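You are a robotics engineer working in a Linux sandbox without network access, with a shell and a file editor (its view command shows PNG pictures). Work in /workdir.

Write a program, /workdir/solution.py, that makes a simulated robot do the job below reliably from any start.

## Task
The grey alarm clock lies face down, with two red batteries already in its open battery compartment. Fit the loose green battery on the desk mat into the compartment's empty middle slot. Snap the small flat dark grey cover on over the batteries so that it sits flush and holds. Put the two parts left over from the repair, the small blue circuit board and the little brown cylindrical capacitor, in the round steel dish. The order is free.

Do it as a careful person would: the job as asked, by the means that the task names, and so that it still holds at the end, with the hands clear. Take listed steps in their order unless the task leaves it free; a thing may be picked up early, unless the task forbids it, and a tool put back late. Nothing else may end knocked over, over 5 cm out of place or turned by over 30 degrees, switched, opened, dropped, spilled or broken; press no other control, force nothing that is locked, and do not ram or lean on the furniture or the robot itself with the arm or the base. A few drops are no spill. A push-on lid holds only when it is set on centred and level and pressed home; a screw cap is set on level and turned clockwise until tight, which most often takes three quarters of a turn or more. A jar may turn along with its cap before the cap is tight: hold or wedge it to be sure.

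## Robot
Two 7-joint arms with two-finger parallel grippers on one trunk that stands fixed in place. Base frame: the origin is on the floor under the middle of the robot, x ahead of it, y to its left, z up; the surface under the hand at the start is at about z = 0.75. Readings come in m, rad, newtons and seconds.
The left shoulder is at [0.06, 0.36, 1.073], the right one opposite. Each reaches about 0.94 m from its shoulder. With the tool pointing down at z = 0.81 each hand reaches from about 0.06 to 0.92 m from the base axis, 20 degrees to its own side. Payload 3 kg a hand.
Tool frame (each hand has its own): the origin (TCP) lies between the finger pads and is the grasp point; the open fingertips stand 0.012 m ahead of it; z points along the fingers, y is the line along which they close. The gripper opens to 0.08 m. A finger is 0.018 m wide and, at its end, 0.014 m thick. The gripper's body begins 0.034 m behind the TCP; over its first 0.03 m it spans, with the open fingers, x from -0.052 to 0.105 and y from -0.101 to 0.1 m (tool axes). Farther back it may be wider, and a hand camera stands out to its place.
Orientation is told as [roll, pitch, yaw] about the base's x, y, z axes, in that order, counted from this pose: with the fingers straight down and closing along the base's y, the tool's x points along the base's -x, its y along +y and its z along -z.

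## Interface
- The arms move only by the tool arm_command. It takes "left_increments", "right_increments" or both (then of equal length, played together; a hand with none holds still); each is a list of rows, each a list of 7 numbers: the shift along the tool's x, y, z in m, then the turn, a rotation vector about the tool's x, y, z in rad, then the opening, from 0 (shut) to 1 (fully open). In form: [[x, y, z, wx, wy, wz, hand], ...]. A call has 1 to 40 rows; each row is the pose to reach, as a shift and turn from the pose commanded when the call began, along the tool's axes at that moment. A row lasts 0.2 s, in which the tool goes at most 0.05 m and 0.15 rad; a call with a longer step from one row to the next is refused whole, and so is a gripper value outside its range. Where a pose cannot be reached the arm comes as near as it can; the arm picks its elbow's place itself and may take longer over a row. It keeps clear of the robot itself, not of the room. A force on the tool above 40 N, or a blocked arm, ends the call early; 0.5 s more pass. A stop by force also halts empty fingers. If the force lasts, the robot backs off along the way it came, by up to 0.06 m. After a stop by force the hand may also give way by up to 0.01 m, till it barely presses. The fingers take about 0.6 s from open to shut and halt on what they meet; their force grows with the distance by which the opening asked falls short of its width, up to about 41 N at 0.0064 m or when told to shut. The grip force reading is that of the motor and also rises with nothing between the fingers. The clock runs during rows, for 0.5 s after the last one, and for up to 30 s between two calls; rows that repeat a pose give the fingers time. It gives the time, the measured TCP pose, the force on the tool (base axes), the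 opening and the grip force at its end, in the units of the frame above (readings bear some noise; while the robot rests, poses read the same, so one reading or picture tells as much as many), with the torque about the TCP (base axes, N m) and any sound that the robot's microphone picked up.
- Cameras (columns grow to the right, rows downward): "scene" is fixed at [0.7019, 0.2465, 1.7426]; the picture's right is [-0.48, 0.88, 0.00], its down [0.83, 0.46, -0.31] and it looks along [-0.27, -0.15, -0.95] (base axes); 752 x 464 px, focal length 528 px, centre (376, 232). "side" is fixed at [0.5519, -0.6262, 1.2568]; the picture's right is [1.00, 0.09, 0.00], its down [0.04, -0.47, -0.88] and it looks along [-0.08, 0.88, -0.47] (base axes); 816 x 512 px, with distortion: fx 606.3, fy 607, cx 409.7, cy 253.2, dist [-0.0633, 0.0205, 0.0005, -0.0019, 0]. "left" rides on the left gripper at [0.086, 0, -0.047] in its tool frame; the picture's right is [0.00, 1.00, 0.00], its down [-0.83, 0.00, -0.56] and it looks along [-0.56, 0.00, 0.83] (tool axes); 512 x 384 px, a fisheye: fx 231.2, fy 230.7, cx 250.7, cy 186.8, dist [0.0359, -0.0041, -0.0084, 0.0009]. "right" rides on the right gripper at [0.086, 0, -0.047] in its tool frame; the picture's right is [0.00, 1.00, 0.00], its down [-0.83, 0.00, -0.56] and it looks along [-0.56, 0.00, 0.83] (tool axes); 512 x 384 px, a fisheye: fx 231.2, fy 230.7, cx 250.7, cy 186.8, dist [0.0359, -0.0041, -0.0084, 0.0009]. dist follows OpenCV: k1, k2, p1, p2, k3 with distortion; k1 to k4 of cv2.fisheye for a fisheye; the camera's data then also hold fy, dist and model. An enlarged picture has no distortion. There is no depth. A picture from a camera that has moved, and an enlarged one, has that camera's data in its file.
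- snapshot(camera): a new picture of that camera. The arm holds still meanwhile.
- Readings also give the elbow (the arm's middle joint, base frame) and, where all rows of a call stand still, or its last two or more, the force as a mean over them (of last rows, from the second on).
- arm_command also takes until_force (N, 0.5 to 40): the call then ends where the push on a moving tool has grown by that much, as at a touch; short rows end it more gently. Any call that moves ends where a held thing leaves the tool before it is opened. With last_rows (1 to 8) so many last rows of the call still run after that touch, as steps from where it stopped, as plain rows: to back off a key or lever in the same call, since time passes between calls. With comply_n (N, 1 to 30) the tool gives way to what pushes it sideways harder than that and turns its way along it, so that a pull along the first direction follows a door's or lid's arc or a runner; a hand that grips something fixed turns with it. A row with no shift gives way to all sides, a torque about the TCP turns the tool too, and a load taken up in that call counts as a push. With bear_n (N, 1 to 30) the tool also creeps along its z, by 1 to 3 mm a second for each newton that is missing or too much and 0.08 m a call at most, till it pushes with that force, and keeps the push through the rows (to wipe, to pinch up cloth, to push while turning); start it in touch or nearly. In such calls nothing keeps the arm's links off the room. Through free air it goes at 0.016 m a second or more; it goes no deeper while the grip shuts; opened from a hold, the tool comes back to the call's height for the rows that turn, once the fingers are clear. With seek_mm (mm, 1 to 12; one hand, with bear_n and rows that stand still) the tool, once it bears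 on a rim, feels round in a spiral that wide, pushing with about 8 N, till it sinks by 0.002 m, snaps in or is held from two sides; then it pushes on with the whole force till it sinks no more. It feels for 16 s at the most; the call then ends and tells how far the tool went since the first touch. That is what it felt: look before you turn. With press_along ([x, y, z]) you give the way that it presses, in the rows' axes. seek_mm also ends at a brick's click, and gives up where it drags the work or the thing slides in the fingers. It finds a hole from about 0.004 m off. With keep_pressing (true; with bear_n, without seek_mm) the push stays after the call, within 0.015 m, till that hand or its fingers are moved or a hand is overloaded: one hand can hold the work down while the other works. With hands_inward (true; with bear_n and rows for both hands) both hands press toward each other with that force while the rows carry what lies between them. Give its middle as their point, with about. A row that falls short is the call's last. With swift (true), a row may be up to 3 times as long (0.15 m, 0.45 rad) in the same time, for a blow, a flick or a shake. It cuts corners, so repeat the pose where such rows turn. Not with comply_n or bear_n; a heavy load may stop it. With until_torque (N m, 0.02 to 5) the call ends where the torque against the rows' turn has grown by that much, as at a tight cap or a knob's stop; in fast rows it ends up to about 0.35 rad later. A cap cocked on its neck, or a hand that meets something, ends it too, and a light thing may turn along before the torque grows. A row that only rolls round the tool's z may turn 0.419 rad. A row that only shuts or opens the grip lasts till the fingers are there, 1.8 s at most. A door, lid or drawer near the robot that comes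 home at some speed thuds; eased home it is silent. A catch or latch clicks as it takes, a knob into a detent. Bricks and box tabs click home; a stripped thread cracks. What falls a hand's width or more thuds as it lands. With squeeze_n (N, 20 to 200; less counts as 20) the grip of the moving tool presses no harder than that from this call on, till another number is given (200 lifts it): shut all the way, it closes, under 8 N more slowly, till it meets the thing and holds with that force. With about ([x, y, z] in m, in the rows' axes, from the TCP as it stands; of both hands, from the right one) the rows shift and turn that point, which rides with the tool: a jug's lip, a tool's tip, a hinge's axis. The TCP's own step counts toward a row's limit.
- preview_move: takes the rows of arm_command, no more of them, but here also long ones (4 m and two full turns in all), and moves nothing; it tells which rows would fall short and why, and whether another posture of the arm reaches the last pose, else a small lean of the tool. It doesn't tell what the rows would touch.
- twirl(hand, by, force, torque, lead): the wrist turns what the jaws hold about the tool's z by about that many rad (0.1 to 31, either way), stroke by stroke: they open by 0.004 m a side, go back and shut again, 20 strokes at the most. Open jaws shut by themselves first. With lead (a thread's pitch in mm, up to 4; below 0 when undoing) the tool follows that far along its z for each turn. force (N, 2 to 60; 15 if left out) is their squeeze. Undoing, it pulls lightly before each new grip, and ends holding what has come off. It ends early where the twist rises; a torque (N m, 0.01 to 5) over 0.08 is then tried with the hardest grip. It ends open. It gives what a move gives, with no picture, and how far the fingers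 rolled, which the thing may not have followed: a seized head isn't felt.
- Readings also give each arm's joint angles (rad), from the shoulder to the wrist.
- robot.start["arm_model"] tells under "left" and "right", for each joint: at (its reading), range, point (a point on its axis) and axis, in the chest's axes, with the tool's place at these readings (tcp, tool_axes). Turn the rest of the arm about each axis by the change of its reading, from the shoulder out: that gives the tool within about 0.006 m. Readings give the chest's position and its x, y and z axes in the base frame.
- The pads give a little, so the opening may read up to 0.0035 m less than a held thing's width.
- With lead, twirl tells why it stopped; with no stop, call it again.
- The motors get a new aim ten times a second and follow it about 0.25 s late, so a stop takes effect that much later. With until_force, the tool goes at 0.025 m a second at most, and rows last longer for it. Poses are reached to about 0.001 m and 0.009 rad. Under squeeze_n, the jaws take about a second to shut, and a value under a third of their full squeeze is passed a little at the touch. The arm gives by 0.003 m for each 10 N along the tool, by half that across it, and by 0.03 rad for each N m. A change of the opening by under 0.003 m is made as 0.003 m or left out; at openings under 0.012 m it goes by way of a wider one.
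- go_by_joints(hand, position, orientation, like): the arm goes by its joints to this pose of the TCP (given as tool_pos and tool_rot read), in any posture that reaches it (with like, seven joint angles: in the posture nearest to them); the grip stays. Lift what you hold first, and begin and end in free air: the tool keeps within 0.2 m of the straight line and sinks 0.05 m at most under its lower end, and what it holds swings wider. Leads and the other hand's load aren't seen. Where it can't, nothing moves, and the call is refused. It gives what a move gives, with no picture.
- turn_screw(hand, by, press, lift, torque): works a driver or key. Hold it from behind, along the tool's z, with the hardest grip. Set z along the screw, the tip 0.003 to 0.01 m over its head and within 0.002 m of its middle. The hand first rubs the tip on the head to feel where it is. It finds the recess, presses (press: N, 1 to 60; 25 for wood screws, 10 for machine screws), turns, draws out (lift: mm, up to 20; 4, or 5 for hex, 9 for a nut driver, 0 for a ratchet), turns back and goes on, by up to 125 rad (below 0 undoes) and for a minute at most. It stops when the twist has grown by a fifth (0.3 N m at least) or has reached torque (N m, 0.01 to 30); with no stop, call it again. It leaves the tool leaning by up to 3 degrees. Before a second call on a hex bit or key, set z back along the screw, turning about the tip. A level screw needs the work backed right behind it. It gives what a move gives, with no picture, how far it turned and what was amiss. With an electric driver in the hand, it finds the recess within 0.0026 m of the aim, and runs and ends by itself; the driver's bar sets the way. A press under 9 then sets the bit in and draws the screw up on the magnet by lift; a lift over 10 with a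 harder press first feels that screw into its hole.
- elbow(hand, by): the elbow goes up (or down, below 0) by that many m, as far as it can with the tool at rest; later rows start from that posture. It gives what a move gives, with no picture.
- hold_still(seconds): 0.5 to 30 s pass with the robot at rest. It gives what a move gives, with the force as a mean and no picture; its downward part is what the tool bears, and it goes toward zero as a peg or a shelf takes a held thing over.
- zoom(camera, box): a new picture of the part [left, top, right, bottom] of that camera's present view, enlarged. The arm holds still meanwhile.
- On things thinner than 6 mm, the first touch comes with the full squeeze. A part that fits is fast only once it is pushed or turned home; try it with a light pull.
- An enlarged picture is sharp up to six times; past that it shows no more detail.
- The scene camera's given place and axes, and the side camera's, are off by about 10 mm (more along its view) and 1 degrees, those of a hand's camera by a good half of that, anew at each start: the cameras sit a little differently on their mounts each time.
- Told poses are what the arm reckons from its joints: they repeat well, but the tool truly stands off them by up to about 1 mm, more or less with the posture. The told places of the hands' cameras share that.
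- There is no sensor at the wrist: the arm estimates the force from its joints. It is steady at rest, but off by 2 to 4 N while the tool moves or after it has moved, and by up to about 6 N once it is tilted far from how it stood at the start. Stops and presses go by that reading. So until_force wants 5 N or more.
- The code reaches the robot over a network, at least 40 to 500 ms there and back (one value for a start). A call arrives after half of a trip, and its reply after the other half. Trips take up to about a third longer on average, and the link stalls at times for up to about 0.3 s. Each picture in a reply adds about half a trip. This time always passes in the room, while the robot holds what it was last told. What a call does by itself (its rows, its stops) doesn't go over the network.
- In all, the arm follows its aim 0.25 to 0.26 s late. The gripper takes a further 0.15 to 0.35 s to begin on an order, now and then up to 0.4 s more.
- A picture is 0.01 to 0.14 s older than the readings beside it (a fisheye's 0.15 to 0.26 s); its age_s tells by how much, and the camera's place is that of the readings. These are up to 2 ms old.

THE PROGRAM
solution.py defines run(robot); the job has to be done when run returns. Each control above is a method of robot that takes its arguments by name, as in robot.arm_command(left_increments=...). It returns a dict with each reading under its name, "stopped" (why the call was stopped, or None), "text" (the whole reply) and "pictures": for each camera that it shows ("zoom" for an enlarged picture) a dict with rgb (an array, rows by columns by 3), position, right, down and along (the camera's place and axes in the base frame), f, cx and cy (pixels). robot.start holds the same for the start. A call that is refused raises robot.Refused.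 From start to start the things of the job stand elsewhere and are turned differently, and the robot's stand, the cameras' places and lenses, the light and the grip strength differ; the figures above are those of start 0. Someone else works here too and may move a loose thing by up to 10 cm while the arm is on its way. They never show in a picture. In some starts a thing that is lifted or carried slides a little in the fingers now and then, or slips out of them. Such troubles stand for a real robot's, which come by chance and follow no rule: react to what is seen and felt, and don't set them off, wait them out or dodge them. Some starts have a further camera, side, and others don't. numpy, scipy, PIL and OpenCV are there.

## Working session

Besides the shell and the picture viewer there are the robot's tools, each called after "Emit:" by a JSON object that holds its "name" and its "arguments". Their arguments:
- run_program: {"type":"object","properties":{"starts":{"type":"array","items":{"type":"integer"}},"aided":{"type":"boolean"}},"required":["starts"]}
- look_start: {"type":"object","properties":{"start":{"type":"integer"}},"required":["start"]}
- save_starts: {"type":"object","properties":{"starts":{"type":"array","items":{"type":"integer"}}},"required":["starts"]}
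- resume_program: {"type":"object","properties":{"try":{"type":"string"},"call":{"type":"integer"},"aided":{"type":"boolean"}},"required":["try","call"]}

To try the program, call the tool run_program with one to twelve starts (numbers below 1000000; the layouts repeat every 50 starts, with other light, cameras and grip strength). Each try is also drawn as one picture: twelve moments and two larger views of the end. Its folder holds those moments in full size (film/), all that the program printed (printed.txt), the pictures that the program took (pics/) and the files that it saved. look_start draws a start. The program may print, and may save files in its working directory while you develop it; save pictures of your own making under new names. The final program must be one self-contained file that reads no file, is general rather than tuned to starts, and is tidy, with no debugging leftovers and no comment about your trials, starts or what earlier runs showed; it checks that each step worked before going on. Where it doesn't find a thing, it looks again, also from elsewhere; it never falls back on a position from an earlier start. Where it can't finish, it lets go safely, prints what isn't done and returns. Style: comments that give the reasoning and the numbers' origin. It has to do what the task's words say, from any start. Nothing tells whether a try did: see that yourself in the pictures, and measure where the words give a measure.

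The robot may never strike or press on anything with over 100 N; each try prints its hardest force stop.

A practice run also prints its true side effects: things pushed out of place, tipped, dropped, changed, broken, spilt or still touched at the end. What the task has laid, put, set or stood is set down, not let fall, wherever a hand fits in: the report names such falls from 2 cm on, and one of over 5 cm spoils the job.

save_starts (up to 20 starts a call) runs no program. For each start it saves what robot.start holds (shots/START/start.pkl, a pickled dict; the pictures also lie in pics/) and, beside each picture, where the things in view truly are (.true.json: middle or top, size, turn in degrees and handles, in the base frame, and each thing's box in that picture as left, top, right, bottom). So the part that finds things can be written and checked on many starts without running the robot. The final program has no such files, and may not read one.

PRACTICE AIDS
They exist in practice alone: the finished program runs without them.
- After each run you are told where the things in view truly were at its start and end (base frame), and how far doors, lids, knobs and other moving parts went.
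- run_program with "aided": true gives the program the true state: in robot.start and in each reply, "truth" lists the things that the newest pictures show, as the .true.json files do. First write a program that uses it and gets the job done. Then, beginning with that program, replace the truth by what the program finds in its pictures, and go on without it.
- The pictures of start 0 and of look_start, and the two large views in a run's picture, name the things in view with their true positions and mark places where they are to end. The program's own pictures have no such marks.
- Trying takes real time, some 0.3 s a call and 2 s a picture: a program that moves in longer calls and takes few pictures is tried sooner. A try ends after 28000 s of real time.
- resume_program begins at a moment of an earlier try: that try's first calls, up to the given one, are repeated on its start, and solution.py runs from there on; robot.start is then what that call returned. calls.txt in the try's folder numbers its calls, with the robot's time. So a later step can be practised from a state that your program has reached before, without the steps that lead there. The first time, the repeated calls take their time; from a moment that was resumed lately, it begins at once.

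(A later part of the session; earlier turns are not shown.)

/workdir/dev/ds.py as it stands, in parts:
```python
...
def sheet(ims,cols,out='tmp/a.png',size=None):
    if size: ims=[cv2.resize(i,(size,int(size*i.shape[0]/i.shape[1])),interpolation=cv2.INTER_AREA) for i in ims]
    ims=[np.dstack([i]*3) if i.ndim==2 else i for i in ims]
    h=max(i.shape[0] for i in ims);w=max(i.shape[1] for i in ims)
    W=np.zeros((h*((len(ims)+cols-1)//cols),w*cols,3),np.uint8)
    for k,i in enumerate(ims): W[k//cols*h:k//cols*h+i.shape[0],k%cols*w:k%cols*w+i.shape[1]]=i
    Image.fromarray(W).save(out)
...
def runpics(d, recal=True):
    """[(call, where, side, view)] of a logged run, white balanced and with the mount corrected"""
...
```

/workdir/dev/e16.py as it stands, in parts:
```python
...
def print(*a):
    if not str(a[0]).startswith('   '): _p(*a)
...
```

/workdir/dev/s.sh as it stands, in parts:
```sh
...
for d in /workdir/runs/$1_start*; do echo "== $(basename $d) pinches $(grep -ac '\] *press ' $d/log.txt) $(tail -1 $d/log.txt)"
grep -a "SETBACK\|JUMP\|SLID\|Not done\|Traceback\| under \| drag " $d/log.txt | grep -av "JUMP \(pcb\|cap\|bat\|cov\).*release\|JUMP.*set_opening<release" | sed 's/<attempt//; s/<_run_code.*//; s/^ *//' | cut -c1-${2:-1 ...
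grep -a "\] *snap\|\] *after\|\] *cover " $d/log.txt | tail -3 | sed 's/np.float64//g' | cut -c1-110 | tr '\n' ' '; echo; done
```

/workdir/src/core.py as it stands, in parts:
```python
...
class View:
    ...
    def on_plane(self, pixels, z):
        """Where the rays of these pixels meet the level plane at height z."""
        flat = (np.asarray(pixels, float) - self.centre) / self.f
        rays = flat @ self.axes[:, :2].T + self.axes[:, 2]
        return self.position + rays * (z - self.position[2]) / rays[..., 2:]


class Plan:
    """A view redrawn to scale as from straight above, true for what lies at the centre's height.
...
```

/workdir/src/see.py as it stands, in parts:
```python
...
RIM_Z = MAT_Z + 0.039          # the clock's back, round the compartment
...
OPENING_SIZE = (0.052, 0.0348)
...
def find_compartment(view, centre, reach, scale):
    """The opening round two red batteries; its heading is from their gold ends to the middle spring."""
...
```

```bash
cd /workdir; grep -n "" runs/042_start2030/log.txt | awk -F'[][]' '{print}' | sed 's/np.float64//g; s/array//g; s/<attempt//; s/<_run_code[^ ]*//; s/ J \[.*//' | grep -a "\[\(20[5-9]\|2[1-4][0-9]\)\]" | cut -c1-260
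```

```text
269:      [205] mv pick<lay_cover<fit_cover left [0.6009, 0.4188, 0.766] [-0.2 -0.2 90.4] w 0.0394 gf 27.9 F [2.4, 0.4, 1.3] 
270:    [205] t307.1 held cov [-1.2 -0.1 11.  -0.4  0.  -0.2 39.4] [0.601, 0.42, 0.755] [0.753, 0.757] pick<lay_cover<fit_cover
271:      [206] mv rise<pick<lay_cover<fit_cover left [0.6005, 0.4189, 0.8169] [-0.1 -0.2 90.3] w 0.0394 gf 28.4 F [1.1, -1.8, 1.9] 
272:    [206] t308.3 held cov [-1.1  0.5 10.9 -0.3  0.  -0.2 39.4] [0.6, 0.42, 0.806] [0.804, 0.808] rise<pick<lay_cover<fit_cover
273:      [207] mv settle<carry<approach_slot<lay_cover<fit_cover left [0.6117, 0.2916, 0.8177] [ 0.2  0.2 86.2] w 0.0394 gf 28.2 F [-0.1, -0.7, 2.5] 
274:    [207] t309.9 held cov [-1.4 -0.3 10.7 -0.2  0.   0.2 39.4] [0.612, 0.293, 0.807] [0.804, 0.809] settle<carry<approach_slot<lay_cover<fit_cover
275:      [208] mv settle<carry<approach_slot<lay_cover<fit_cover left [0.6107, 0.2918, 0.8169] [-0.1 -0.2 85.7] w 0.0394 gf 28.3 F [1.1, -1.2, 2.0] 
276:    [208] t310.7 held cov [-1.2 -0.2 10.9 -0.7  0.  -0.2 39.4] [0.611, 0.293, 0.806] [0.804, 0.808] settle<carry<approach_slot<lay_cover<fit_cover
277:      [209] pic 54 picture<glance<approach_slot<lay_cover<fit_cover [0.604 0.207 0.863]
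278:[209]    glance battery compartment (([-0.6,  2.7,  0. ]), (-0.3), 0.53)
279:      [210] mv settle<carry<lay_cover<fit_cover left [0.6051, 0.2335, 0.8168] [-0.1 -0.1 85.3] w 0.0394 gf 28.4 F [0.0, 0.8, 1.3] 
280:    [210] t312.0 held cov [-0.5  0.2 10.8 -0.3  0.  -0.1 39.4] [0.605, 0.234, 0.806] [0.804, 0.808] settle<carry<lay_cover<fit_cover
281:      [211] mv settle<carry<lay_cover<fit_cover left [0.6061, 0.2325, 0.817] [-0.1 -0.1 85.2] w 0.0394 gf 28.9 F [-0.8, 0.9, 1.8] 
282:    [211] t312.8 held cov [-1.5  0.2 11.  -0.2  0.  -0.1 39.4] [0.606, 0.234, 0.806] [0.804, 0.808] settle<carry<lay_cover<fit_cover
283:      [212] mv touch<lay_cover<fit_cover left [0.6062, 0.2324, 0.8064] [-0.1 -0.1 85.2] w 0.0394 gf 28.3 F [-0.7, 0.5, 3.1] stop
284:    [212] t315.0 held cov [-1.6  0.4 11.4 -0.2  0.  -0.1 39.4] [0.606, 0.234, 0.795] [0.793, 0.798] touch<lay_cover<fit_cover
285:      [213] mv set_opening<release<lay_cover<fit_cover left [0.6063, 0.2325, 0.8064] [ 0.1  0.4 85.2] w 0.0452 gf 0.0 F [-1.2, 0.6, 2.8] 
286:      [214] mv rise<release<lay_cover<fit_cover left [0.6059, 0.2328, 0.8311] [ 0.1  0.4 85.3] w 0.0452 gf 0.1 F [0.9, -0.1, 0.8] 
287:      [215] mv rise<look<close_look<locate<fit_cover left [0.6054, 0.2325, 0.8654] [ 0.1  0.4 85.2] w 0.0452 gf 0.1 F [0.9, -1.2, 1.6] 
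288:      [216] mv look<close_look<locate<fit_cover left [0.5746, 0.1719, 0.8717] [  0.3  13.2 -58.6] w 0.0452 gf 0.0 F [-0.3, -0.9, 1.1] 
289:      [217] mv look<close_look<locate<fit_cover left [0.6003, 0.1636, 0.8741] [  0.1  16.2 -94.8] w 0.0452 gf 0.0 F [0.6, -1.5, 1.0] 
290:      [218] pic 55 picture<look<close_look<locate<fit_cover [0.606 0.233 0.943]
291:[218]    cover [-0.6 -0.3] -0.5 0.7953 0.82
292:      [219] mv feel<press_cover<fit_cover left [0.6055, 0.2332, 0.837] [ 0.2  0.2 -4.6] w 0.0 gf 20.6 F [-0.2, -0.1, 1.8] 
293:      [220] mv settle<feel<press_cover<fit_cover left [0.6063, 0.2327, 0.8197] [-0.1 -0.3 -4.6] w 0.0 gf 20.3 F [0.0, 0.4, 2.6] 
294:      [221] mv settle<feel<press_cover<fit_cover left [0.6045, 0.2324, 0.818] [ 0.2  0.2 -4. ] w 0.0 gf 20.4 F [1.3, 1.8, 3.4] 
295:      [222] mv touch<feel<press_cover<fit_cover left [0.6052, 0.2323, 0.808] [ 0.2  0.2 -4.1] w 0.0 gf 20.2 F [0.7, -0.7, 2.6] stop
296:      [223] mv bear<press_cover<fit_cover left [0.606, 0.2336, 0.8067] [-0.2 -0.2 -4.1] w 0.0 gf 20.5 F [1.7, -1.1, 7.8] 
297:      [224] mv bear<press_cover<fit_cover left [0.606, 0.2336, 0.8066] [-0.2 -0.2 -4.1] w 0.0 gf 20.0 F [-0.7, 0.6, 12.3] 
298:      [225] mv bear<press_cover<fit_cover left [0.6062, 0.2335, 0.8066] [-0.2 -0.2 -4.1] w 0.0 gf 20.3 F [-1.4, 0.9, 14.3] 
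299:      [226] mv bear<press_cover<fit_cover left [0.6062, 0.2334, 0.8065] [-0.2 -0.3 -4.1] w 0.0 gf 20.2 F [-0.1, 0.0, 15.8] 
300:      [227] mv bear<press_cover<fit_cover left [0.6063, 0.2334, 0.8065] [-0.2 -0.4 -4. ] w 0.0 gf 20.5 F [-1.8, 0.6, 20.2] 
301:      [228] mv bear<press_cover<fit_cover left [0.6065, 0.2333, 0.8064] [-0.2 -0.4 -4. ] w 0.0 gf 19.8 F [-2.6, 0.8, 22.3] 
302:      [229] mv bear<press_cover<fit_cover left [0.6069, 0.2333, 0.8061] [-0.2 -0.4 -4. ] w 0.0 gf 20.6 F [-3.4, 1.0, 24.4] 
303:      [230] mv bear<press_cover<fit_cover left [0.6071, 0.2332, 0.806] [-0.2 -0.4 -4. ] w 0.0 gf 20.8 F [-5.0, 1.4, 28.9] 
304:    [230] t342.3 now cov [0.609, 0.233, 0.794] -95.0 0 [0.792, 0.796] from [0.606, 0.234, 0.795] bear<press_cover<fit_cover
305:      [231] mv bear<press_cover<fit_cover left [0.6075, 0.2331, 0.8064] [-0.2 -0.4 -4. ] w 0.0 gf 20.0 F [-5.7, 1.7, 31.0] 
306:      [232] mv bear<press_cover<fit_cover left [0.6077, 0.233, 0.8064] [-0.3 -0.6 -4. ] w 0.0 gf 20.8 F [-5.5, 0.9, 34.7] 
307:      [233] mv bear<press_cover<fit_cover left [0.608, 0.2329, 0.8063] [-0.3 -0.6 -4. ] w 0.0 gf 20.8 F [-5.9, 1.2, 36.9] 
308:      [234] mv bear<press_cover<fit_cover left [0.6082, 0.2328, 0.806] [-0.3 -0.6 -4. ] w 0.0 gf 20.5 F [-6.5, 1.3, 39.1] 
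309:      [235] mv bear<press_cover<fit_cover left [0.6091, 0.2332, 0.8067] [-0.3 -0.6 -3.9] w 0.0 gf 0.6 F [0.7, -1.4, 7.0] stop
310:    [235] t347.4 now bat [0.609, 0.231, 0.784] -94.0 2 [0.779, 0.789] from [0.606, 0.231, 0.784] bear<press_cover<fit_cover
311:    [235] ODD bear<press_cover<fit_cover ['stopped in row 2 (left hand): the force on the tool passed its limit at 41 N (the readings are from after the stop); the commanded pose is now the measured one']
312:[235]    snap  44 [ 0.7 -1.4  7. ] 0.796 0.7947
313:      [236] mv rise<press_cover<fit_cover left [0.6088, 0.2333, 0.8104] [-0.3 -0.7 -4. ] w 0.0 gf 0.1 F [1.7, -1.4, -0.7] 
314:      [237] mv touch<press_cover<fit_cover left [0.6091, 0.2332, 0.8069] [-0.3 -0.7 -4. ] w 0.0 gf 0.0 F [1.4, -1.6, 3.0] stop
315:[237]    after 0.7949
316:      [238] mv rise<press_cover<fit_cover left [0.6091, 0.2334, 0.8154] [-0.3 -0.7 -4. ] w 0.0 gf 0.0 F [0.7, 0.0, -0.1] 
317:      [239] mv rise<look<close_look<locate<fit_cover left [0.6089, 0.2335, 0.8655] [-0.3 -0.7 -4. ] w 0.0 gf 0.0 F [0.4, -1.1, 0.8] 
318:      [240] mv look<close_look<locate<fit_cover left [0.5995, 0.1634, 0.8743] [ -0.2  15.9 -95.1] w 0.0 gf 0.1 F [-0.4, -0.7, 2.3] 
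319:      [241] pic 56 picture<look<close_look<locate<fit_cover [0.606 0.233 0.943]
320:[241]    cover [ 0.6 -4.7] -0.5 0.7934 0.81
321:      [242] mv park left [0.4494, 0.4809, 1.0502] [-0.1 -0.2  0.2] w 0.0 gf 0.0 F [0.4, -1.5, 0.8] 
322:      [243] mv look<close_look<locate<put_in_dish right [0.7375, -0.1361, 0.9308] [ -0.1  16.2 -32.2] w 0.0175 gf 0.1 F [-0.3, 0.0, -0.5] 
323:    [243] t363.6 JUMP pcb [0.718, -0.164, 0.919] 156.0 19 [0.907, 0.931] from [0.363, -0.514, 1.066] look<close_look<locate<put_in_dish
324:      [244] pic 57 picture<look<close_look<locate<put_in_dish [ 0.679 -0.099  1.001]
325:      [245] mv look<close_look<locate<put_in_dish right [0.6603, -0.0375, 0.9078] [  0.1  16.3 105.3] w 0.0175 gf 0.1 F [1.2, -0.9, -0.8] 
326:    [245] t368.2 JUMP pcb [0.693, -0.03, 0.895] -67.0 19 [0.884, 0.907] from [0.718, -0.164, 0.919] look<close_look<locate<put_in_dish
327:      [246] pic 58 picture<look<close_look<locate<put_in_dish [ 0.679 -0.104  0.978]
328:      [247] mv look<close_look<locate<put_in_dish right [0.672, -0.0792, 0.919] [ -0.5   1.  105.7] w 0.0175 gf 0.0 F [2.6, 0.1, -1.0] 
329:    [247] t369.9 JUMP pcb [0.704, -0.069, 0.907] -67.0 11 [0.9, 0.914] from [0.693, -0.03, 0.895] look<close_look<locate<put_in_dish
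330:      [248] pic 59 picture<look<close_look<locate<put_in_dish [ 0.695 -0.161  0.969]
331:      [249] mv look<leads<locate<put_in_dish right [0.6595, -0.0384, 0.9837] [  0.5  15.8 105.7] w 0.0175 gf 0.0 F [2.7, -0.9, -0.8] 
332:    [249] t371.3 JUMP pcb [0.693, -0.031, 0.971] -66.0 18 [0.96, 0.983] from [0.704, -0.069, 0.907] look<leads<locate<put_in_dish
```

```bash
cd /workdir; grep -n "" runs/042_start2031/log.txt | sed 's/np.float64//g; s/array//g; s/<attempt//; s/<_run_code[^ ]*//; s/ J \[.*//' | grep -a "\[\(22[5-9]\|2[3-6][0-9]\)\]" | cut -c1-260
```

```text
291:      [225] mv settle<carry<approach_slot<lay_cover<fit_cover left [0.6114, 0.2354, 0.8155] [-0.1 -0.2 85.3] w 0.0393 gf 29.3 F [0.6, -0.5, -0.2] 
292:    [225] t363.7 held cov [-0.6 -0.5 10.5 -0.3  1.  -0.2 39.3] [0.612, 0.236, 0.805] [0.803, 0.807] settle<carry<approach_slot<lay_cover<fit_cover
293:      [226] mv settle<carry<approach_slot<lay_cover<fit_cover left [0.6124, 0.2358, 0.8168] [-0.1 -0.1 85.3] w 0.0393 gf 28.5 F [-0.1, -0.7, -0.5] 
294:    [226] t364.5 held cov [-0.2 -0.6 10.8 -0.3  0.  -0.1 39.3] [0.613, 0.236, 0.806] [0.804, 0.808] settle<carry<approach_slot<lay_cover<fit_cover
295:      [227] pic 54 picture<glance<approach_slot<lay_cover<fit_cover [0.605 0.15  0.864]
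296:[227]    glance battery compartment (([-0.3,  0.9,  0. ]), (-0.4), 0.61)
297:      [228] mv settle<carry<lay_cover<fit_cover left [0.6054, 0.1744, 0.816] [ 0.3  0.1 84.4] w 0.0393 gf 29.0 F [-0.9, -0.5, -0.3] 
298:    [228] t366.4 held cov [-0.7 -0.6 10.  -0.4  0.   0.1 39.3] [0.606, 0.175, 0.806] [0.803, 0.808] settle<carry<lay_cover<fit_cover
299:      [229] mv settle<carry<lay_cover<fit_cover left [0.6067, 0.1763, 0.8174] [-0.2 -0.2 84.8] w 0.0393 gf 28.5 F [-0.2, -0.4, -1.0] 
300:    [229] t367.2 held cov [-0.7 -0.2 10.4  0.2  1.  -0.2 39.3] [0.607, 0.177, 0.807] [0.805, 0.809] settle<carry<lay_cover<fit_cover
301:      [230] mv touch<lay_cover<fit_cover left [0.6066, 0.1762, 0.8057] [-0.1 -0.2 84.8] w 0.0393 gf 28.4 F [-0.7, -1.1, 0.0] stop
302:    [230] t369.4 held cov [-0.8 -0.3 10.7  0.2  0.  -0.2 39.3] [0.607, 0.177, 0.795] [0.793, 0.798] touch<lay_cover<fit_cover
303:      [231] mv set_opening<release<lay_cover<fit_cover left [0.6066, 0.1762, 0.8058] [-0.1 -0.2 84.8] w 0.0453 gf 0.0 F [-0.8, -1.1, 0.0] 
304:      [232] mv rise<release<lay_cover<fit_cover left [0.6065, 0.1765, 0.8304] [-0.1 -0.2 84.8] w 0.0453 gf 0.0 F [0.0, 0.8, -0.1] 
305:      [233] mv rise<look<close_look<locate<fit_cover left [0.6065, 0.1764, 0.8654] [-0.2 -0.2 84.9] w 0.0453 gf 0.0 F [0.2, -0.8, -0.5] 
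306:      [234] mv look<close_look<locate<fit_cover left [0.5743, 0.1154, 0.8718] [ -0.2  12.5 -59.7] w 0.0453 gf 0.1 F [-1.4, -1.8, -1.4] 
307:      [235] mv look<close_look<locate<fit_cover left [0.6009, 0.1082, 0.8742] [ -0.1  15.9 -95.5] w 0.0453 gf 0.1 F [-0.4, -0.4, -0.4] 
308:      [236] pic 55 picture<look<close_look<locate<fit_cover [0.608 0.177 0.943]
309:[236]    cover [ 2.1 -0.6] 0.5 0.7953 0.84
310:      [237] mv feel<press_cover<fit_cover left [0.606, 0.1742, 0.8363] [-0.1 -0.1 -5.2] w 0.0 gf 22.4 F [-0.3, -0.8, -2.6] 
311:      [238] mv settle<feel<press_cover<fit_cover left [0.6061, 0.175, 0.8196] [-0.1 -0.2 -5.7] w 0.0 gf 21.5 F [-0.3, 0.3, -1.3] 
312:      [239] mv settle<feel<press_cover<fit_cover left [0.6063, 0.1742, 0.8181] [ 0.3  0.2 -5.2] w 0.0 gf 22.5 F [-0.6, 0.4, -1.1] 
313:      [240] mv touch<feel<press_cover<fit_cover left [0.6067, 0.1741, 0.8071] [ 0.3  0.2 -5.3] w 0.0 gf 21.8 F [-1.9, 0.1, 0.6] stop
314:      [241] mv bear<press_cover<fit_cover left [0.6062, 0.1754, 0.8057] [-0.2 -0.2 -5.3] w 0.0 gf 22.6 F [-3.7, -0.4, 5.9] 
315:      [242] mv bear<press_cover<fit_cover left [0.6065, 0.1754, 0.8057] [-0.1 -0.3 -5.3] w 0.0 gf 21.2 F [-4.7, 0.2, 8.7] 
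316:      [243] mv bear<press_cover<fit_cover left [0.6067, 0.1753, 0.8057] [-0.1 -0.3 -5.3] w 0.0 gf 22.1 F [-4.1, 1.5, 10.6] 
317:      [244] mv bear<press_cover<fit_cover left [0.607, 0.1752, 0.8057] [-0.1 -0.3 -5.2] w 0.0 gf 22.1 F [-5.0, 1.8, 12.7] 
318:      [245] mv bear<press_cover<fit_cover left [0.6071, 0.1751, 0.8057] [-0.1 -0.4 -5.2] w 0.0 gf 22.1 F [-6.8, 2.6, 17.1] 
319:      [246] mv bear<press_cover<fit_cover left [0.6072, 0.1751, 0.8056] [-0.2 -0.5 -5.1] w 0.0 gf 21.8 F [-6.2, 1.0, 18.5] 
320:      [247] mv bear<press_cover<fit_cover left [0.6074, 0.175, 0.8056] [-0.2 -0.5 -5.1] w 0.0 gf 22.3 F [-6.9, 1.3, 20.7] 
321:      [248] mv bear<press_cover<fit_cover left [0.6075, 0.1749, 0.8056] [-0.2 -0.5 -5.1] w 0.0 gf 21.9 F [-8.7, 1.9, 25.2] 
322:      [249] mv bear<press_cover<fit_cover left [0.6077, 0.1747, 0.8054] [-0.2 -0.5 -5. ] w 0.0 gf 22.2 F [-9.3, 2.2, 27.2] 
323:      [250] mv bear<press_cover<fit_cover left [0.6079, 0.1746, 0.8054] [-0.2 -0.5 -5. ] w 0.0 gf 22.2 F [-10.0, 2.5, 29.4] 
324:    [250] t400.0 now clock [0.61, 0.194, 0.772] -95.0 0 [0.753, 0.792] from [0.608, 0.196, 0.772] bear<press_cover<fit_cover
325:      [251] mv bear<press_cover<fit_cover left [0.6082, 0.1746, 0.8053] [-0.2 -0.5 -4.9] w 0.0 gf 21.8 F [-11.6, 3.0, 33.8] 
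326:      [252] mv bear<press_cover<fit_cover left [0.6084, 0.1746, 0.8053] [-0.2 -0.7 -4.9] w 0.0 gf 22.0 F [-8.8, 2.4, 34.7] 
327:    [252] t402.0 now bat [0.609, 0.173, 0.784] -94.0 0 [0.779, 0.789] from [0.606, 0.174, 0.784] bear<press_cover<fit_cover
328:      [253] mv bear<press_cover<fit_cover left [0.6095, 0.1749, 0.8059] [-0.2 -0.6 -4.8] w 0.0009 gf 0.1 F [-3.1, -0.6, 7.7] stop
329:    [253] t403.1 now cov [0.61, 0.175, 0.794] -95.0 0 [0.792, 0.796] from [0.607, 0.177, 0.795] bear<press_cover<fit_cover
330:    [253] ODD bear<press_cover<fit_cover ['stopped in row 2 (left hand): the force on the tool passed its limit at 41 N (the readings are from after the stop); the commanded pose is now the measured one']
331:[253]    snap  44 [-3.1 -0.6  7.7] 0.7951 0.7939
332:      [254] mv rise<press_cover<fit_cover left [0.6089, 0.1746, 0.811] [-0.2 -0.7 -4.9] w 0.0 gf 0.1 F [-0.6, 0.2, 0.6] 
333:    [254] t404.2 now cov [0.619, 0.175, 0.794] -92.0 0 [0.792, 0.796] from [0.61, 0.175, 0.794] rise<press_cover<fit_cover
334:      [255] mv touch<press_cover<fit_cover left [0.6093, 0.1743, 0.806] [-0.2 -0.7 -4.9] w 0.0 gf 0.1 F [-0.4, 0.4, 0.4] stop
335:[255]    after 0.794
336:      [256] mv rise<press_cover<fit_cover left [0.6091, 0.1746, 0.8153] [-0.2 -0.7 -4.9] w 0.0 gf 0.1 F [-1.6, 0.8, -0.4] 
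337:      [257] mv rise<look<close_look<locate<fit_cover left [0.6087, 0.1751, 0.8649] [-0.2 -0.7 -4.9] w 0.0 gf 0.1 F [1.0, 0.4, -1.3] 
338:      [258] mv look<close_look<locate<fit_cover left [0.6022, 0.1077, 0.8745] [ -0.3  16.  -95.2] w 0.0 gf 0.1 F [-0.3, -1.8, -1.1] 
339:      [259] pic 56 picture<look<close_look<locate<fit_cover [0.609 0.177 0.944]
340:      [260] mv look<close_look<locate<fit_cover left [0.6177, 0.1066, 0.8737] [  0.2  16.3 -91.2] w 0.0 gf 0.1 F [-1.7, 0.2, -1.2] 
341:      [261] pic 57 picture<look<close_look<locate<fit_cover [0.619 0.175 0.944]
342:[261]    cover [  1.1 -13.4] 4.0 0.7944 0.84
343:      [262] mv park left [0.4508, 0.4819, 1.0484] [-0.3 -0.2  0. ] w 0.0 gf 0.0 F [1.9, 0.2, -0.5] 
344:      [263] mv look<close_look<locate<put_in_dish right [0.7634, -0.2267, 0.9312] [ -0.1  16.1 -39.7] w 0.0175 gf 0.0 F [-0.2, 0.1, -0.7] 
345:      [264] pic 58 picture<look<close_look<locate<put_in_dish [ 0.71  -0.183  1.002]
346:      [265] mv look<close_look<locate<put_in_dish right [0.7272, -0.1132, 0.9073] [-0.1 16.1 90.3] w 0.0175 gf 0.2 F [0.7, 0.6, -1.2] 
347:      [266] pic 59 picture<look<close_look<locate<put_in_dish [ 0.727 -0.183  0.977]
348:      [267] mv look<close_look<locate<put_in_dish right [0.7662, -0.2238, 0.9335] [ -0.1  16.2 -39.7] w 0.0175 gf 0.0 F [0.5, 1.4, 0.1] 
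349:      [268] pic 60 picture<look<close_look<locate<put_in_dish [ 0.713 -0.18   1.004]
350:      [269] mv look<close_look<locate<put_in_dish right [0.6833, -0.1154, 0.9075] [-0.1 16.  89.9] w 0.0175 gf 0.0 F [0.7, 0.4, -1.2] 
```

```bash
cd /workdir; for d in runs/03[3-9]_start* runs/04[0-2]_start*; do [ -f $d/log.txt ] || continue; echo "$(basename $d) $(grep -a "\] *snap\|\] *after\|\] *cover " $d/log.txt | tail -4 | sed 's/np.float64//g; s/^\[[0-9]*\] *//' | sed "s/\['\([^]]*\)'\]/S/; s/  */ /g" | cut -c1-90 | tr '\n' '|')"; done | grep snap | cut -c1-220
```

```text
035_start20 cover [ 0.9 -0.4] 0.1 0.7952 0.82|snap snap 32 [-3.9 2.5 25. ] 0.7953 0.7938|after 0.7941|cover [ 0.3 -1.9] -0.4 0.7934 0.82|
035_start35 cover [-1.6 0.6] 0.5 0.7954 0.81|snap snap 32 [-5.3 3.8 23.4] 0.7952 0.7938|after 0.7944|cover [-1. -0.6] 0.5 0.7934 0.84|
035_start6 cover [ 1.1 -0.3] -0.0 0.7944 0.83|snap snap 23 [-5.3 3. 14.8] 0.7947 0.7934|after 0.7937|cover [ 0.3 -1.5] 0.5 0.7935 0.82|
040_start1019 cover [ 0.2 -0.8] -0.3 0.796 0.84|snap snap 32 [-3.8 5.5 25. ] 0.7956 0.794|after 0.7941|cover [-0.9 -1. ] 0.2 0.7951 0.82|
040_start2000 cover [1.6 0.5] -0.1 0.7962 0.82|snap snap 29 [-4.6 1.1 23.1] 0.7949 0.7932|after 0.7937|cover [ 2.2 -0.1] -0.1 0.7952 0.81|
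040_start2001 cover [-0.5 -0.9] 0.3 0.7963 0.83|snap snap 29 [-5.8 1.8 24.1] 0.7953 0.7936|after 0.794|cover [-1. -1.9] 0.3 0.7953 0.82|
040_start2002 cover [0.4 0.3] 0.6 0.7951 0.8|snap snap 29 [-3.1 0.7 20.7] 0.7956 0.7938|after 0.7942|cover [-0.8 -0.3] 0.6 0.7935 0.79|
040_start2003 cover [-0. -0.6] 0.1 0.7952 0.83|snap snap 20 [-3.5 0.3 14.1] 0.7957 0.7943|after 0.7946|cover [-0.1 -1.8] 0.1 0.7952 0.82|
040_start2004 cover [ 1. -0.1] -0.5 0.7934 0.83|snap snap 32 [-4.6 4.2 24.4] 0.7954 0.7938|after 0.7943|cover [ 0.9 -1.2] -0.5 0.7934 0.82|
040_start2005 cover [ 0.3 -0.4] -0.4 0.7953 0.83|snap snap 17 [-3.8 2.4 12.9] 0.7955 0.794|after 0.7945|cover [ 0.6 -1. ] -0.9 0.7944 0.82|
040_start2006 cover [-0.2 -0.6] -0.3 0.7952 0.83|snap snap 32 [-4. 2.7 21.8] 0.7958 0.7943|after 0.7947|cover [-0.9 -1.6] -0.3 0.7935 0.82|
041_start2007 cover [ 0.3 -1.5] -0.0 0.7944 0.83|snap snap 26 [-4.4 2.9 23.2] 0.7953 0.7937|after 0.7941|cover [ 0.2 -1.7] -0.0 0.7934 0.82|
041_start2008 cover [-1. 0.] 0.1 0.7952 0.82|snap snap 26 [-4.1 1.5 19.3] 0.7949 0.7931|after 0.7936|cover [-1.6 -0.1] 0.1 0.7934 0.82|
041_start2009 cover [-0.5 -0.2] 0.1 0.7952 0.83|snap snap 17 [-4.3 0.9 11.2] 0.7951 0.7937|after 0.7941|cover [-0.4 -0.9] 0.1 0.7934 0.82|
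041_start2010 cover [-0.4 -0.5] 0.2 0.7952 0.82|snap snap 20 [-3. -0.3 12.8] 0.7951 0.7938|after 0.7939|cover [-0. -1.1] -0.3 0.7934 0.81|
041_start2020 cover [-0.3 -0.1] 0.0 0.7952 0.84|snap snap 23 [-3.7 2.8 18.9] 0.7957 0.7943|after 0.7946|cover [-0.9 -0.4] 0.0 0.7944 0.83|
041_start2022 cover [-0.4 -0.1] 0.2 0.7952 0.82|snap snap 20 [-2.6 2.7 12.8] 0.7952 0.7938|after 0.794|cover [-0.4 -0.5] 0.2 0.7934 0.81|
041_start2023 cover [-0.7 0.3] -0.0 0.7951 0.83|snap snap 26 [-4. 3.6 18.8] 0.7952 0.7933|after 0.7936|cover [-0.7 -0. ] 0.5 0.7935 0.83|
041_start2024 cover [-0.1 0.1] 0.4 0.7951 0.8|snap snap 23 [-4.3 1.7 16.8] 0.7944 0.793|after 0.7934|cover [-1.1 -1.3] 0.4 0.7935 0.79|
041_start2025 cover [-0.4 -0.3] -0.4 0.7951 0.8|snap snap 20 [-4.1 0.8 13.9] 0.7949 0.7935|after 0.7938|cover [-0. 0.1] -0.4 0.7935 0.79|
041_start2026 cover [ 0.8 -0.6] 0.6 0.7969 0.82|snap snap 20 [-4.4 2.3 14. ] 0.7952 0.7937|after 0.7938|cover [ 0.7 -0.6] 0.6 0.7944 0.83|
041_start2027 cover [-0.8 -0.8] -0.1 0.7952 0.83|snap snap 20 [-0.6 -0.9 12. ] 0.7952 0.7937|after 0.794|cover [-1.5 -0. ] -0.1 0.7934 0.82|
041_start2028 cover [-0.6 0.3] -0.5 0.7953 0.82|snap snap 23 [-3.4 1.6 18.4] 0.7952 0.7939|after 0.7942|cover [-1. -0.5] -0.5 0.7934 0.81|
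042_start2029 cover [-0.3 -0.3] -0.1 0.7952 0.82|snap snap 23 [ 0.6 0.6 16.1] 0.7952 0.7938|after 0.7938|cover [-0.2 -0.2] 0.4 0.7934 0.82|
042_start2030 cover [-0.6 -0.3] -0.5 0.7953 0.82|snap 44 [ 0.7 -1.4 7. ] 0.796 0.7947|after 0.7949|cover [ 0.6 -4.7] -0.5 0.7934 0.81|
042_start2031 cover [ 2.1 -0.6] 0.5 0.7953 0.84|snap 44 [-3.1 -0.6 7.7] 0.7951 0.7939|after 0.794|cover [ 1.1 -13.4] 4.0 0.7944 0.84|
042_start2032 cover [ 0.6 -0.3] 0.2 0.7953 0.84|snap snap 32 [-5.7 1.7 26.7] 0.7951 0.7937|after 0.7943|cover [ 0.5 -2.3] 0.2 0.7944 0.82|
042_start2033 cover [ 0.5 -1. ] 0.2 0.7968 0.81|snap snap 32 [-4.9 1.6 26.1] 0.7955 0.7938|after 0.7942|cover [ 0.5 -2.1] -0.3 0.7951 0.81|
042_start2034 cover [-0.6 -0.9] 0.1 0.7952 0.82|snap snap 23 [-6.2 2.8 17.2] 0.7954 0.7939|after 0.7942|cover [-0.4 -1.8] 0.1 0.7934 0.83|
042_start2035 cover [ 1.2 -0.4] -0.2 0.7952 0.83|snap snap 32 [-4.8 0.8 22.2] 0.7953 0.7937|after 0.7941|cover [ 0.6 -1.4] -0.2 0.7935 0.83|
042_start2036 cover [-0.8 -0.7] 0.1 0.7952 0.82|snap snap 20 [-4. 2.5 16.9] 0.7954 0.794|after 0.7942|cover [-0.4 -0.7] 0.1 0.7934 0.81|
042_start2037 cover [-1.5 -0. ] -0.2 0.7944 0.84|snap snap 32 [-6.6 3.2 26.2] 0.795 0.7935|after 0.7938|cover [-1.7 -1.1] -0.2 0.7924 0.84|
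042_start2038 cover [-0.6 0. ] -0.3 0.7953 0.8|snap snap 26 [-2.7 1.8 19.4] 0.7948 0.7935|after 0.7936|cover [-0.7 0.2] -0.3 0.7934 0.81|
```

View /workdir/runs/042_start2030/film.png

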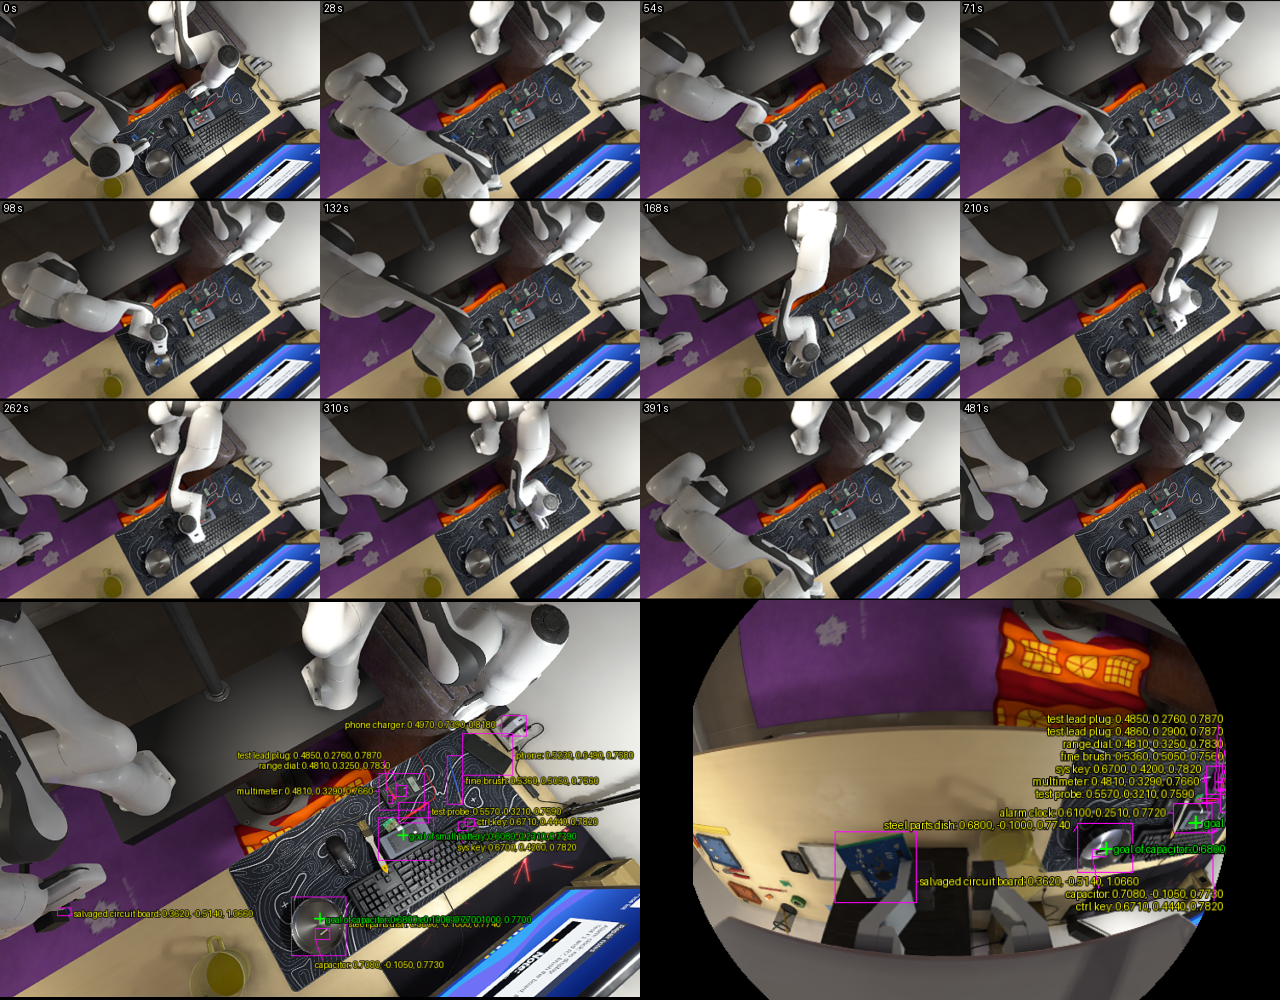

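```bash
cd /workdir; cat dev/ds.py; cat dev/pic.sh; for d in runs/03[5-9]_start* runs/04[0-2]_start*; do [ -f $d/log.txt ] || continue; echo "$(basename $d) $(grep -a "glance battery comp" $d/log.txt | sed 's/np.float64//g; s/array//g; s/^\[[0-9]*\] *glance battery compartment//; s/[()]//g; s/,  *0\. *\]/]/; s/  */ /g' | tr '\n' '|')"; done | cut -c1-200
```

```text
import sys,glob,pickle,time,os
exec(open('src/core.py').read())
exec(open('src/see.py').read())
from PIL import Image
np.set_printoptions(suppress=True,precision=4,linewidth=200)
def sets():
    for f in sorted(glob.glob('runs/*/data.pkl')):
        D,T=pickle.load(open(f,'rb')); name=f.split('/')[1]
        V=[(tag,side,View(**v),t) for tag,side,v,t in D]
        cf=f'tmp/cal_{name}.pkl'
        if os.path.exists(cf): E=pickle.load(open(cf,'rb'))
        else:
            E={}
            spot=at_height(np.mean([T[n]['centre'] for n in('small battery','capacitor','salvaged circuit board')],0),MAT_Z)
            for s in('left','right'):
                t=time.time(); E[s]=mount_error([v for tag,side,v,_ in V if tag=='cal' and side==s],spot); print(name,s,E[s]*1000,time.time()-t)
            pickle.dump(E,open(cf,'wb'))
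        yield name,[(tag,side,v if tag=='survey' else v.corrected(E[side][:6]),t) for tag,side,v,t in V],T
def sheet(ims,cols,out='tmp/a.png',size=None):
    if size: ims=[cv2.resize(i,(size,int(size*i.shape[0]/i.shape[1])),interpolation=cv2.INTER_AREA) for i in ims]
    ims=[np.dstack([i]*3) if i.ndim==2 else i for i in ims]
    h=max(i.shape[0] for i in ims);w=max(i.shape[1] for i in ims)
    W=np.zeros((h*((len(ims)+cols-1)//cols),w*cols,3),np.uint8)
    for k,i in enumerate(ims): W[k//cols*h:k//cols*h+i.shape[0],k%cols*w:k%cols*w+i.shape[1]]=i
    Image.fromarray(W).save(out)
import json
def load(f,err=None):
    d=json.load(open(f[:-4]+'.json')); d['rgb']=np.array(Image.open(f).convert('RGB')); v=View.of(d)
    return v if err is None else v.corrected(err)
import re
def runpics(d, recal=True):
    """[(call, where, side, view)] of a logged run, white balanced and with the mount corrected"""
    L=open(d+'/log.txt').read(); fs=sorted(glob.glob(d+'/pics/*_zoom.png')); out=[]; side=None; gains={}
    for l in L.split('\n'):
        m=re.match(r'\s*\[(\d+)\] mv \S* (left|right) ',l)
        if m: side=m[2]
        m=re.match(r'\s*\[(\d+)\] pic (\d+) (\S+)',l)
        if m:
            v=load(fs[int(m[2])-1]); g=gains.setdefault(side,white_balance(v.rgb)) if side not in gains else gains[side]
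            v.rgb=np.clip(np.rint(v.rgb*g),0,255).astype(np.uint8); out.append([int(m[1]),m[3],side,v])
    cf='tmp/cal2_'+d.split('/')[-1]+'.pkl'
    if os.path.exists(cf): E=pickle.load(open(cf,'rb'))
    else:
        E={}
        for s in gains:
            V=[v for _,w,sd,v in out if sd==s and 'calibration' in w][-6:]
            E[s]=mount_error(V,V[3].on_plane(V[3].centre,MAT_Z))
        pickle.dump(E,open(cf,'wb'))
    return [(n,w,s,v.corrected(E[s])) for n,w,s,v in out]
AT=pickle.load(open('tmp/alltruth.pkl','rb'))
NAMES={'bat':'small battery','cap':'capacitor','pcb':'salvaged circuit board','cov':'battery cover','dish':'steel parts dish'}
def track(d,n):
    """call -> (centre, yaw deg, held) of thing n in an aided logged run"""
    s=int(d.split('start')[1])%50; T=AT[s]
    t=T.get(NAMES[n]) or dict(centre=np.array(T['centre clock battery slot']['top'])+[-0.003,0.195,-0.023],yaw=-90); ev=[(0,np.array(t['centre']),t['yaw'],False)]
    for l in open(d+'/log.txt'):
        m=re.match(r'\s*\[(\d+)\] t[\d.]+ (JUMP|now) '+n+r' (\[.*?\]) (\S+) ',l)
        if m: ev.append((int(m[1]),np.array(eval(m[3])),float(m[4]),False))
        m=re.match(r'\s*\[(\d+)\] t[\d.]+ (held|SLID) '+n+r' \[(.*?)\] (\[.*?\])',l)
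        if m: ev.append((int(m[1]),np.array(eval(m[4])),None,True))
    return lambda c:[e for e in ev if e[0]<=c][-1]
def allpics(pat='*'):
    for f in sorted(glob.glob(f'tmp/set_{pat}.pkl')):
        for r,c,w,s,v,t in pickle.load(open(f,'rb')): yield r,c,w,s,View(**v),t
def visible(v,p,m=0.08):
    q=v.project(p); h,w=v.rgb.shape[:2]
    return ((p-v.position)@v.axes[:,2]>0.03) and m*w<q[0]<(1-m)*w and m*h<q[1]<(1-m)*h
#!/bin/sh
# pic.sh run_start call -> file of the zoom taken at that log call number
n=$(grep -a "\[$2\] pic " /workdir/runs/$1/log.txt | sed 's/.* pic \([0-9]*\) .*/\1/'); ls /workdir/runs/$1/pics/*_zoom.png | sed -n "${n}p"
035_start20  [ 0.1, -0.3], 0.2, 0.87| [-0.2, -0.2], 0.0, 0.72|
035_start35  [ 0.5, -0.1], 0.2, 0.84| [-0.2, -0.5], 0.3, 0.67|
035_start6  [ 0.2, -0. ], -0.2, 0.86| [0.3, 0.1], -0.3, 0.68|
037_start1019 
038_start1019 
039_start19 
040_start1019  [0.3, 0.5], -0.1, 0.78| [ 0.3, -0.3], -0.4, 0.7|
040_start2000  [-0. , -1.4], -0.7, 0.63| [ 0.7, -1. ], 0.4, 0.6|
040_start2001  [0.4, 0.4], -2.1, 0.64| [0.1, 0.9], -0.3, 0.62|
040_start2002  [0.3, 0.5], 0.1, 0.84| [-1.6, -0.6], -0.1, 0.73|
040_start2003  [0.2, 0.3], -0.2, 0.83| [0.4, 0.2], 0.1, 0.62|
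040_start2004  [ 0.4, -0.5], -0.3, 0.6| [ 0.2, -1.6], -0.1, 0.66|
040_start2005  None| [-0.1, 0.4], -0.3, 0.86| [-0.9, -0.4], -0.4, 0.75|
040_start2006  [-0.2, 0.1], -0.1, 0.86| [0.2, 0.3], -0.2, 0.75|
041_start2007  [0.1, 0.7], -0.0, 0.64| [ 0.1, -0. ], -0.0, 0.58|
041_start2008  [0.1, 0.6], 0.2, 0.86| [ 0.3, -0.4], 0.3, 0.53|
041_start2009  [0. , 0.3], 0.7, 0.79| [0.1, 0.1], 0.6, 0.56|
041_start2010  [ 0.2, -0.1], -0.4, 0.85| [-0.1, -0.8], 0.3, 0.58|
041_start2020  [0.3, 0. ], 0.2, 0.75| [0.1, 0.6], -0.2, 0.64|
041_start2022  [-0.2, 0.7], 0.1, 0.88| [ 0.4, -0.1], -0.6, 0.74|
041_start2023  [0.3, 0.3], 0.4, 0.87| [ 0.1, -0.1], -0.2, 0.67|
041_start2024  [-0.4, 0.4], -0.0, 0.84| [-0.1, 0.1], -0.7, 0.77|
041_start2025  [0.1, 0.1], -0.2, 0.86| [ 0.1, -0.7], -0.1, 0.67|
041_start2026  [0.4, 0.4], 0.1, 0.8| [0.2, 0.6], -0.1, 0.62|
041_start2027  [ 0.5, -0.7], 0.3, 0.73| [ 0.5, -0.6], 0.3, 0.61|
041_start2028  [-0.7, -0.3], -0.2, 0.71| [ 0.2, -0. ], 0.2, 0.62|
042_start2029  [-0.1, 0.1], 0.3, 0.85| [-0.1, -0.3], -0.3, 0.69|
042_start2030  [0.1, 0. ], 0.3, 0.78| [-0.6, 2.7], -0.3, 0.53|
042_start2031  [0.3, 0.4], -0.3, 0.72| [-0.3, 0.9], -0.4, 0.61|
042_start2032  [-0.1, 0.2], 0.3, 0.83| [0.7, 0.4], -0.3, 0.64|
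042_start2033  [0.6, 1.1], -0.8, 0.65| [ 0.1, -1.4], -1.0, 0.57|
042_start2034  [0.2, 0.2], -0.1, 0.83| [-0.3, -0.1], 0.4, 0.58|
042_start2035  [0.1, 0.1], -0.0, 0.87| [-0.3, 0. ], -0.1, 0.69|
042_start2036  [ 0.1, -0.3], -0.6, 0.73| [-0.3, -0. ], -0.4, 0.68|
042_start2037  [-0.2, -2.4], -0.1, 0.7| [-0.1, -0.2], -0.4, 0.52| [-0.2, -0.3], 0.3, 0.61|
042_start2038  [-0.1, 0.7], 0.2, 0.86| [-0. , -0.8], -0.4, 0.62|
```

```bash
cd /workdir; dev/pic.sh 042_start2030 209; grep -a "pic .*battery_in_slot" runs/042_start2030/log.txt | tail -1; ls runs/042_start2030/pics | tail -8; ls runs/042_start2030
```

```text
/workdir/runs/042_start2030/pics/243_zoom.png
      [189] pic 49 picture<look<close_look<locate<battery_in_slot<fit_battery<attempt [0.605 0.232 0.923]
361_zoom.json
361_zoom.png
363_zoom.json
363_zoom.png
365_zoom.json
365_zoom.png
367_zoom.json
367_zoom.png
calls.txt
film
film.png
log.txt
pics
printed.txt
solution.py
```

```bash
cd /workdir; cat > dev/t_slot.py <<'EOF'
exec(open('dev/ds.py').read())
ims=[]
for d,calls in (('runs/042_start2030',(189,209,218,241)),('runs/042_start2031',(None,227,236,261))):
    P=runpics(d)
    last=[p for p in P if 'battery_in_slot' in p[1]][-1]
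    slot=next(find_compartment(last[3],last[3].on_plane(last[3].centre,RIM_Z),0.06,0.0002))
    print(d,last[0],slot)
    for c in (last[0],)+calls[1:]:
        v=[p for p in P if p[0]==c][0][3]
        pl=Plan(v,slot.pos,0.04,0.0002,slot.yaw); im=pl.rgb.copy()
        im=np.clip((im/255.)**0.6*255,0,255).astype(np.uint8)
        m=pl.middle; a,b=np.array(OPENING_SIZE)/2/0.0002
        for sx in(-1,1):
            for sy in(-1,1): cv2.drawMarker(im,(int(m+sx*a),int(m+sy*b)),(255,255,0),cv2.MARKER_CROSS,12,1)
        ims.append(im)
sheet(ims,4)
EOF
python3 dev/t_slot.py
```

```text
   fit 15 [0.1  0.2  0.35] [ -1.5   1.7 -12.3  -6.9  12.7  15.3   1.5] [  0.3   1.4 -11.7  -7.2   4.7   8.4   1.3] 2.1
   fit 15 [0.13 0.25 0.41] [ -4.7   4.  -15.3   6.3  -8.5  12.6   0.6] [ -5.1   4.  -13.9   8.6  -7.6  17.1   0.7] 1.6Traceback (most recent call last):
  File "/workdir/dev/t_slot.py", line 6, in <module>
    slot=next(find_compartment(last[3],last[3].on_plane(last[3].centre,RIM_Z),0.06,0.0002))
StopIteration
```

View /workdir/tmp/a.png

```text
read_image /workdir/tmp/a.png failed: ret.returncode=1, ret.stderr=b'convert: the picture is 1520x6840 pixels; each side may be at most 4096\n'
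```

```bash
cd /workdir; sed -i 's/last\[3\].on_plane(last\[3\].centre,RIM_Z)/last[3].on_plane(np.array(last[3].rgb.shape[1::-1])\/2,RIM_Z)/; s/^    slot=next/    print(last[:3], last[3].position, last[3].rgb.shape, last[3].centre)\n    slot=next/' dev/t_slot.py; python3 dev/t_slot.py; ls runs/042_start2030/pics/*_zoom.png | wc -l; tail -1 runs/042_start2030/log.txt
```

```text
(189, 'picture<look<close_look<locate<battery_in_slot<fit_battery<attempt', 'left') [0.5999 0.2325 0.9371] (512, 512, 3) [224.5 514.2]
runs/042_start2030 189 Thing(pos=array([0.606 , 0.2301, 0.792 ]), yaw=np.float64(7.781557367603941), score=0.8178399205207825)
   fit 15 [0.09 0.19 0.29] [-2.9 -1.9  2.6  4.   2.2 -3.   1.7] [-2.5 -2.1  2.3  1.7 -1.3  0.6  1.8] 1.7
   fit 15 [0.09 0.18 0.31] [  1.9  -4.4  -8.9 -14.  -11.   -8.8   0.1] [  0.9  -4.1  -9.1 -12.   -8.4   3.7  -0. ] 1.2
(207, 'picture<look<close_look<locate<battery_in_slot<fit_battery<attempt', 'left') [0.6083 0.1803 0.9286] (512, 512, 3) [260.3 484.6]
runs/042_start2031 207 Thing(pos=array([0.6065, 0.1739, 0.792 ]), yaw=np.float64(7.767601271648464), score=0.8760899305343628)
98
calls 327 pics 98 t 480.8 cpu 20
```

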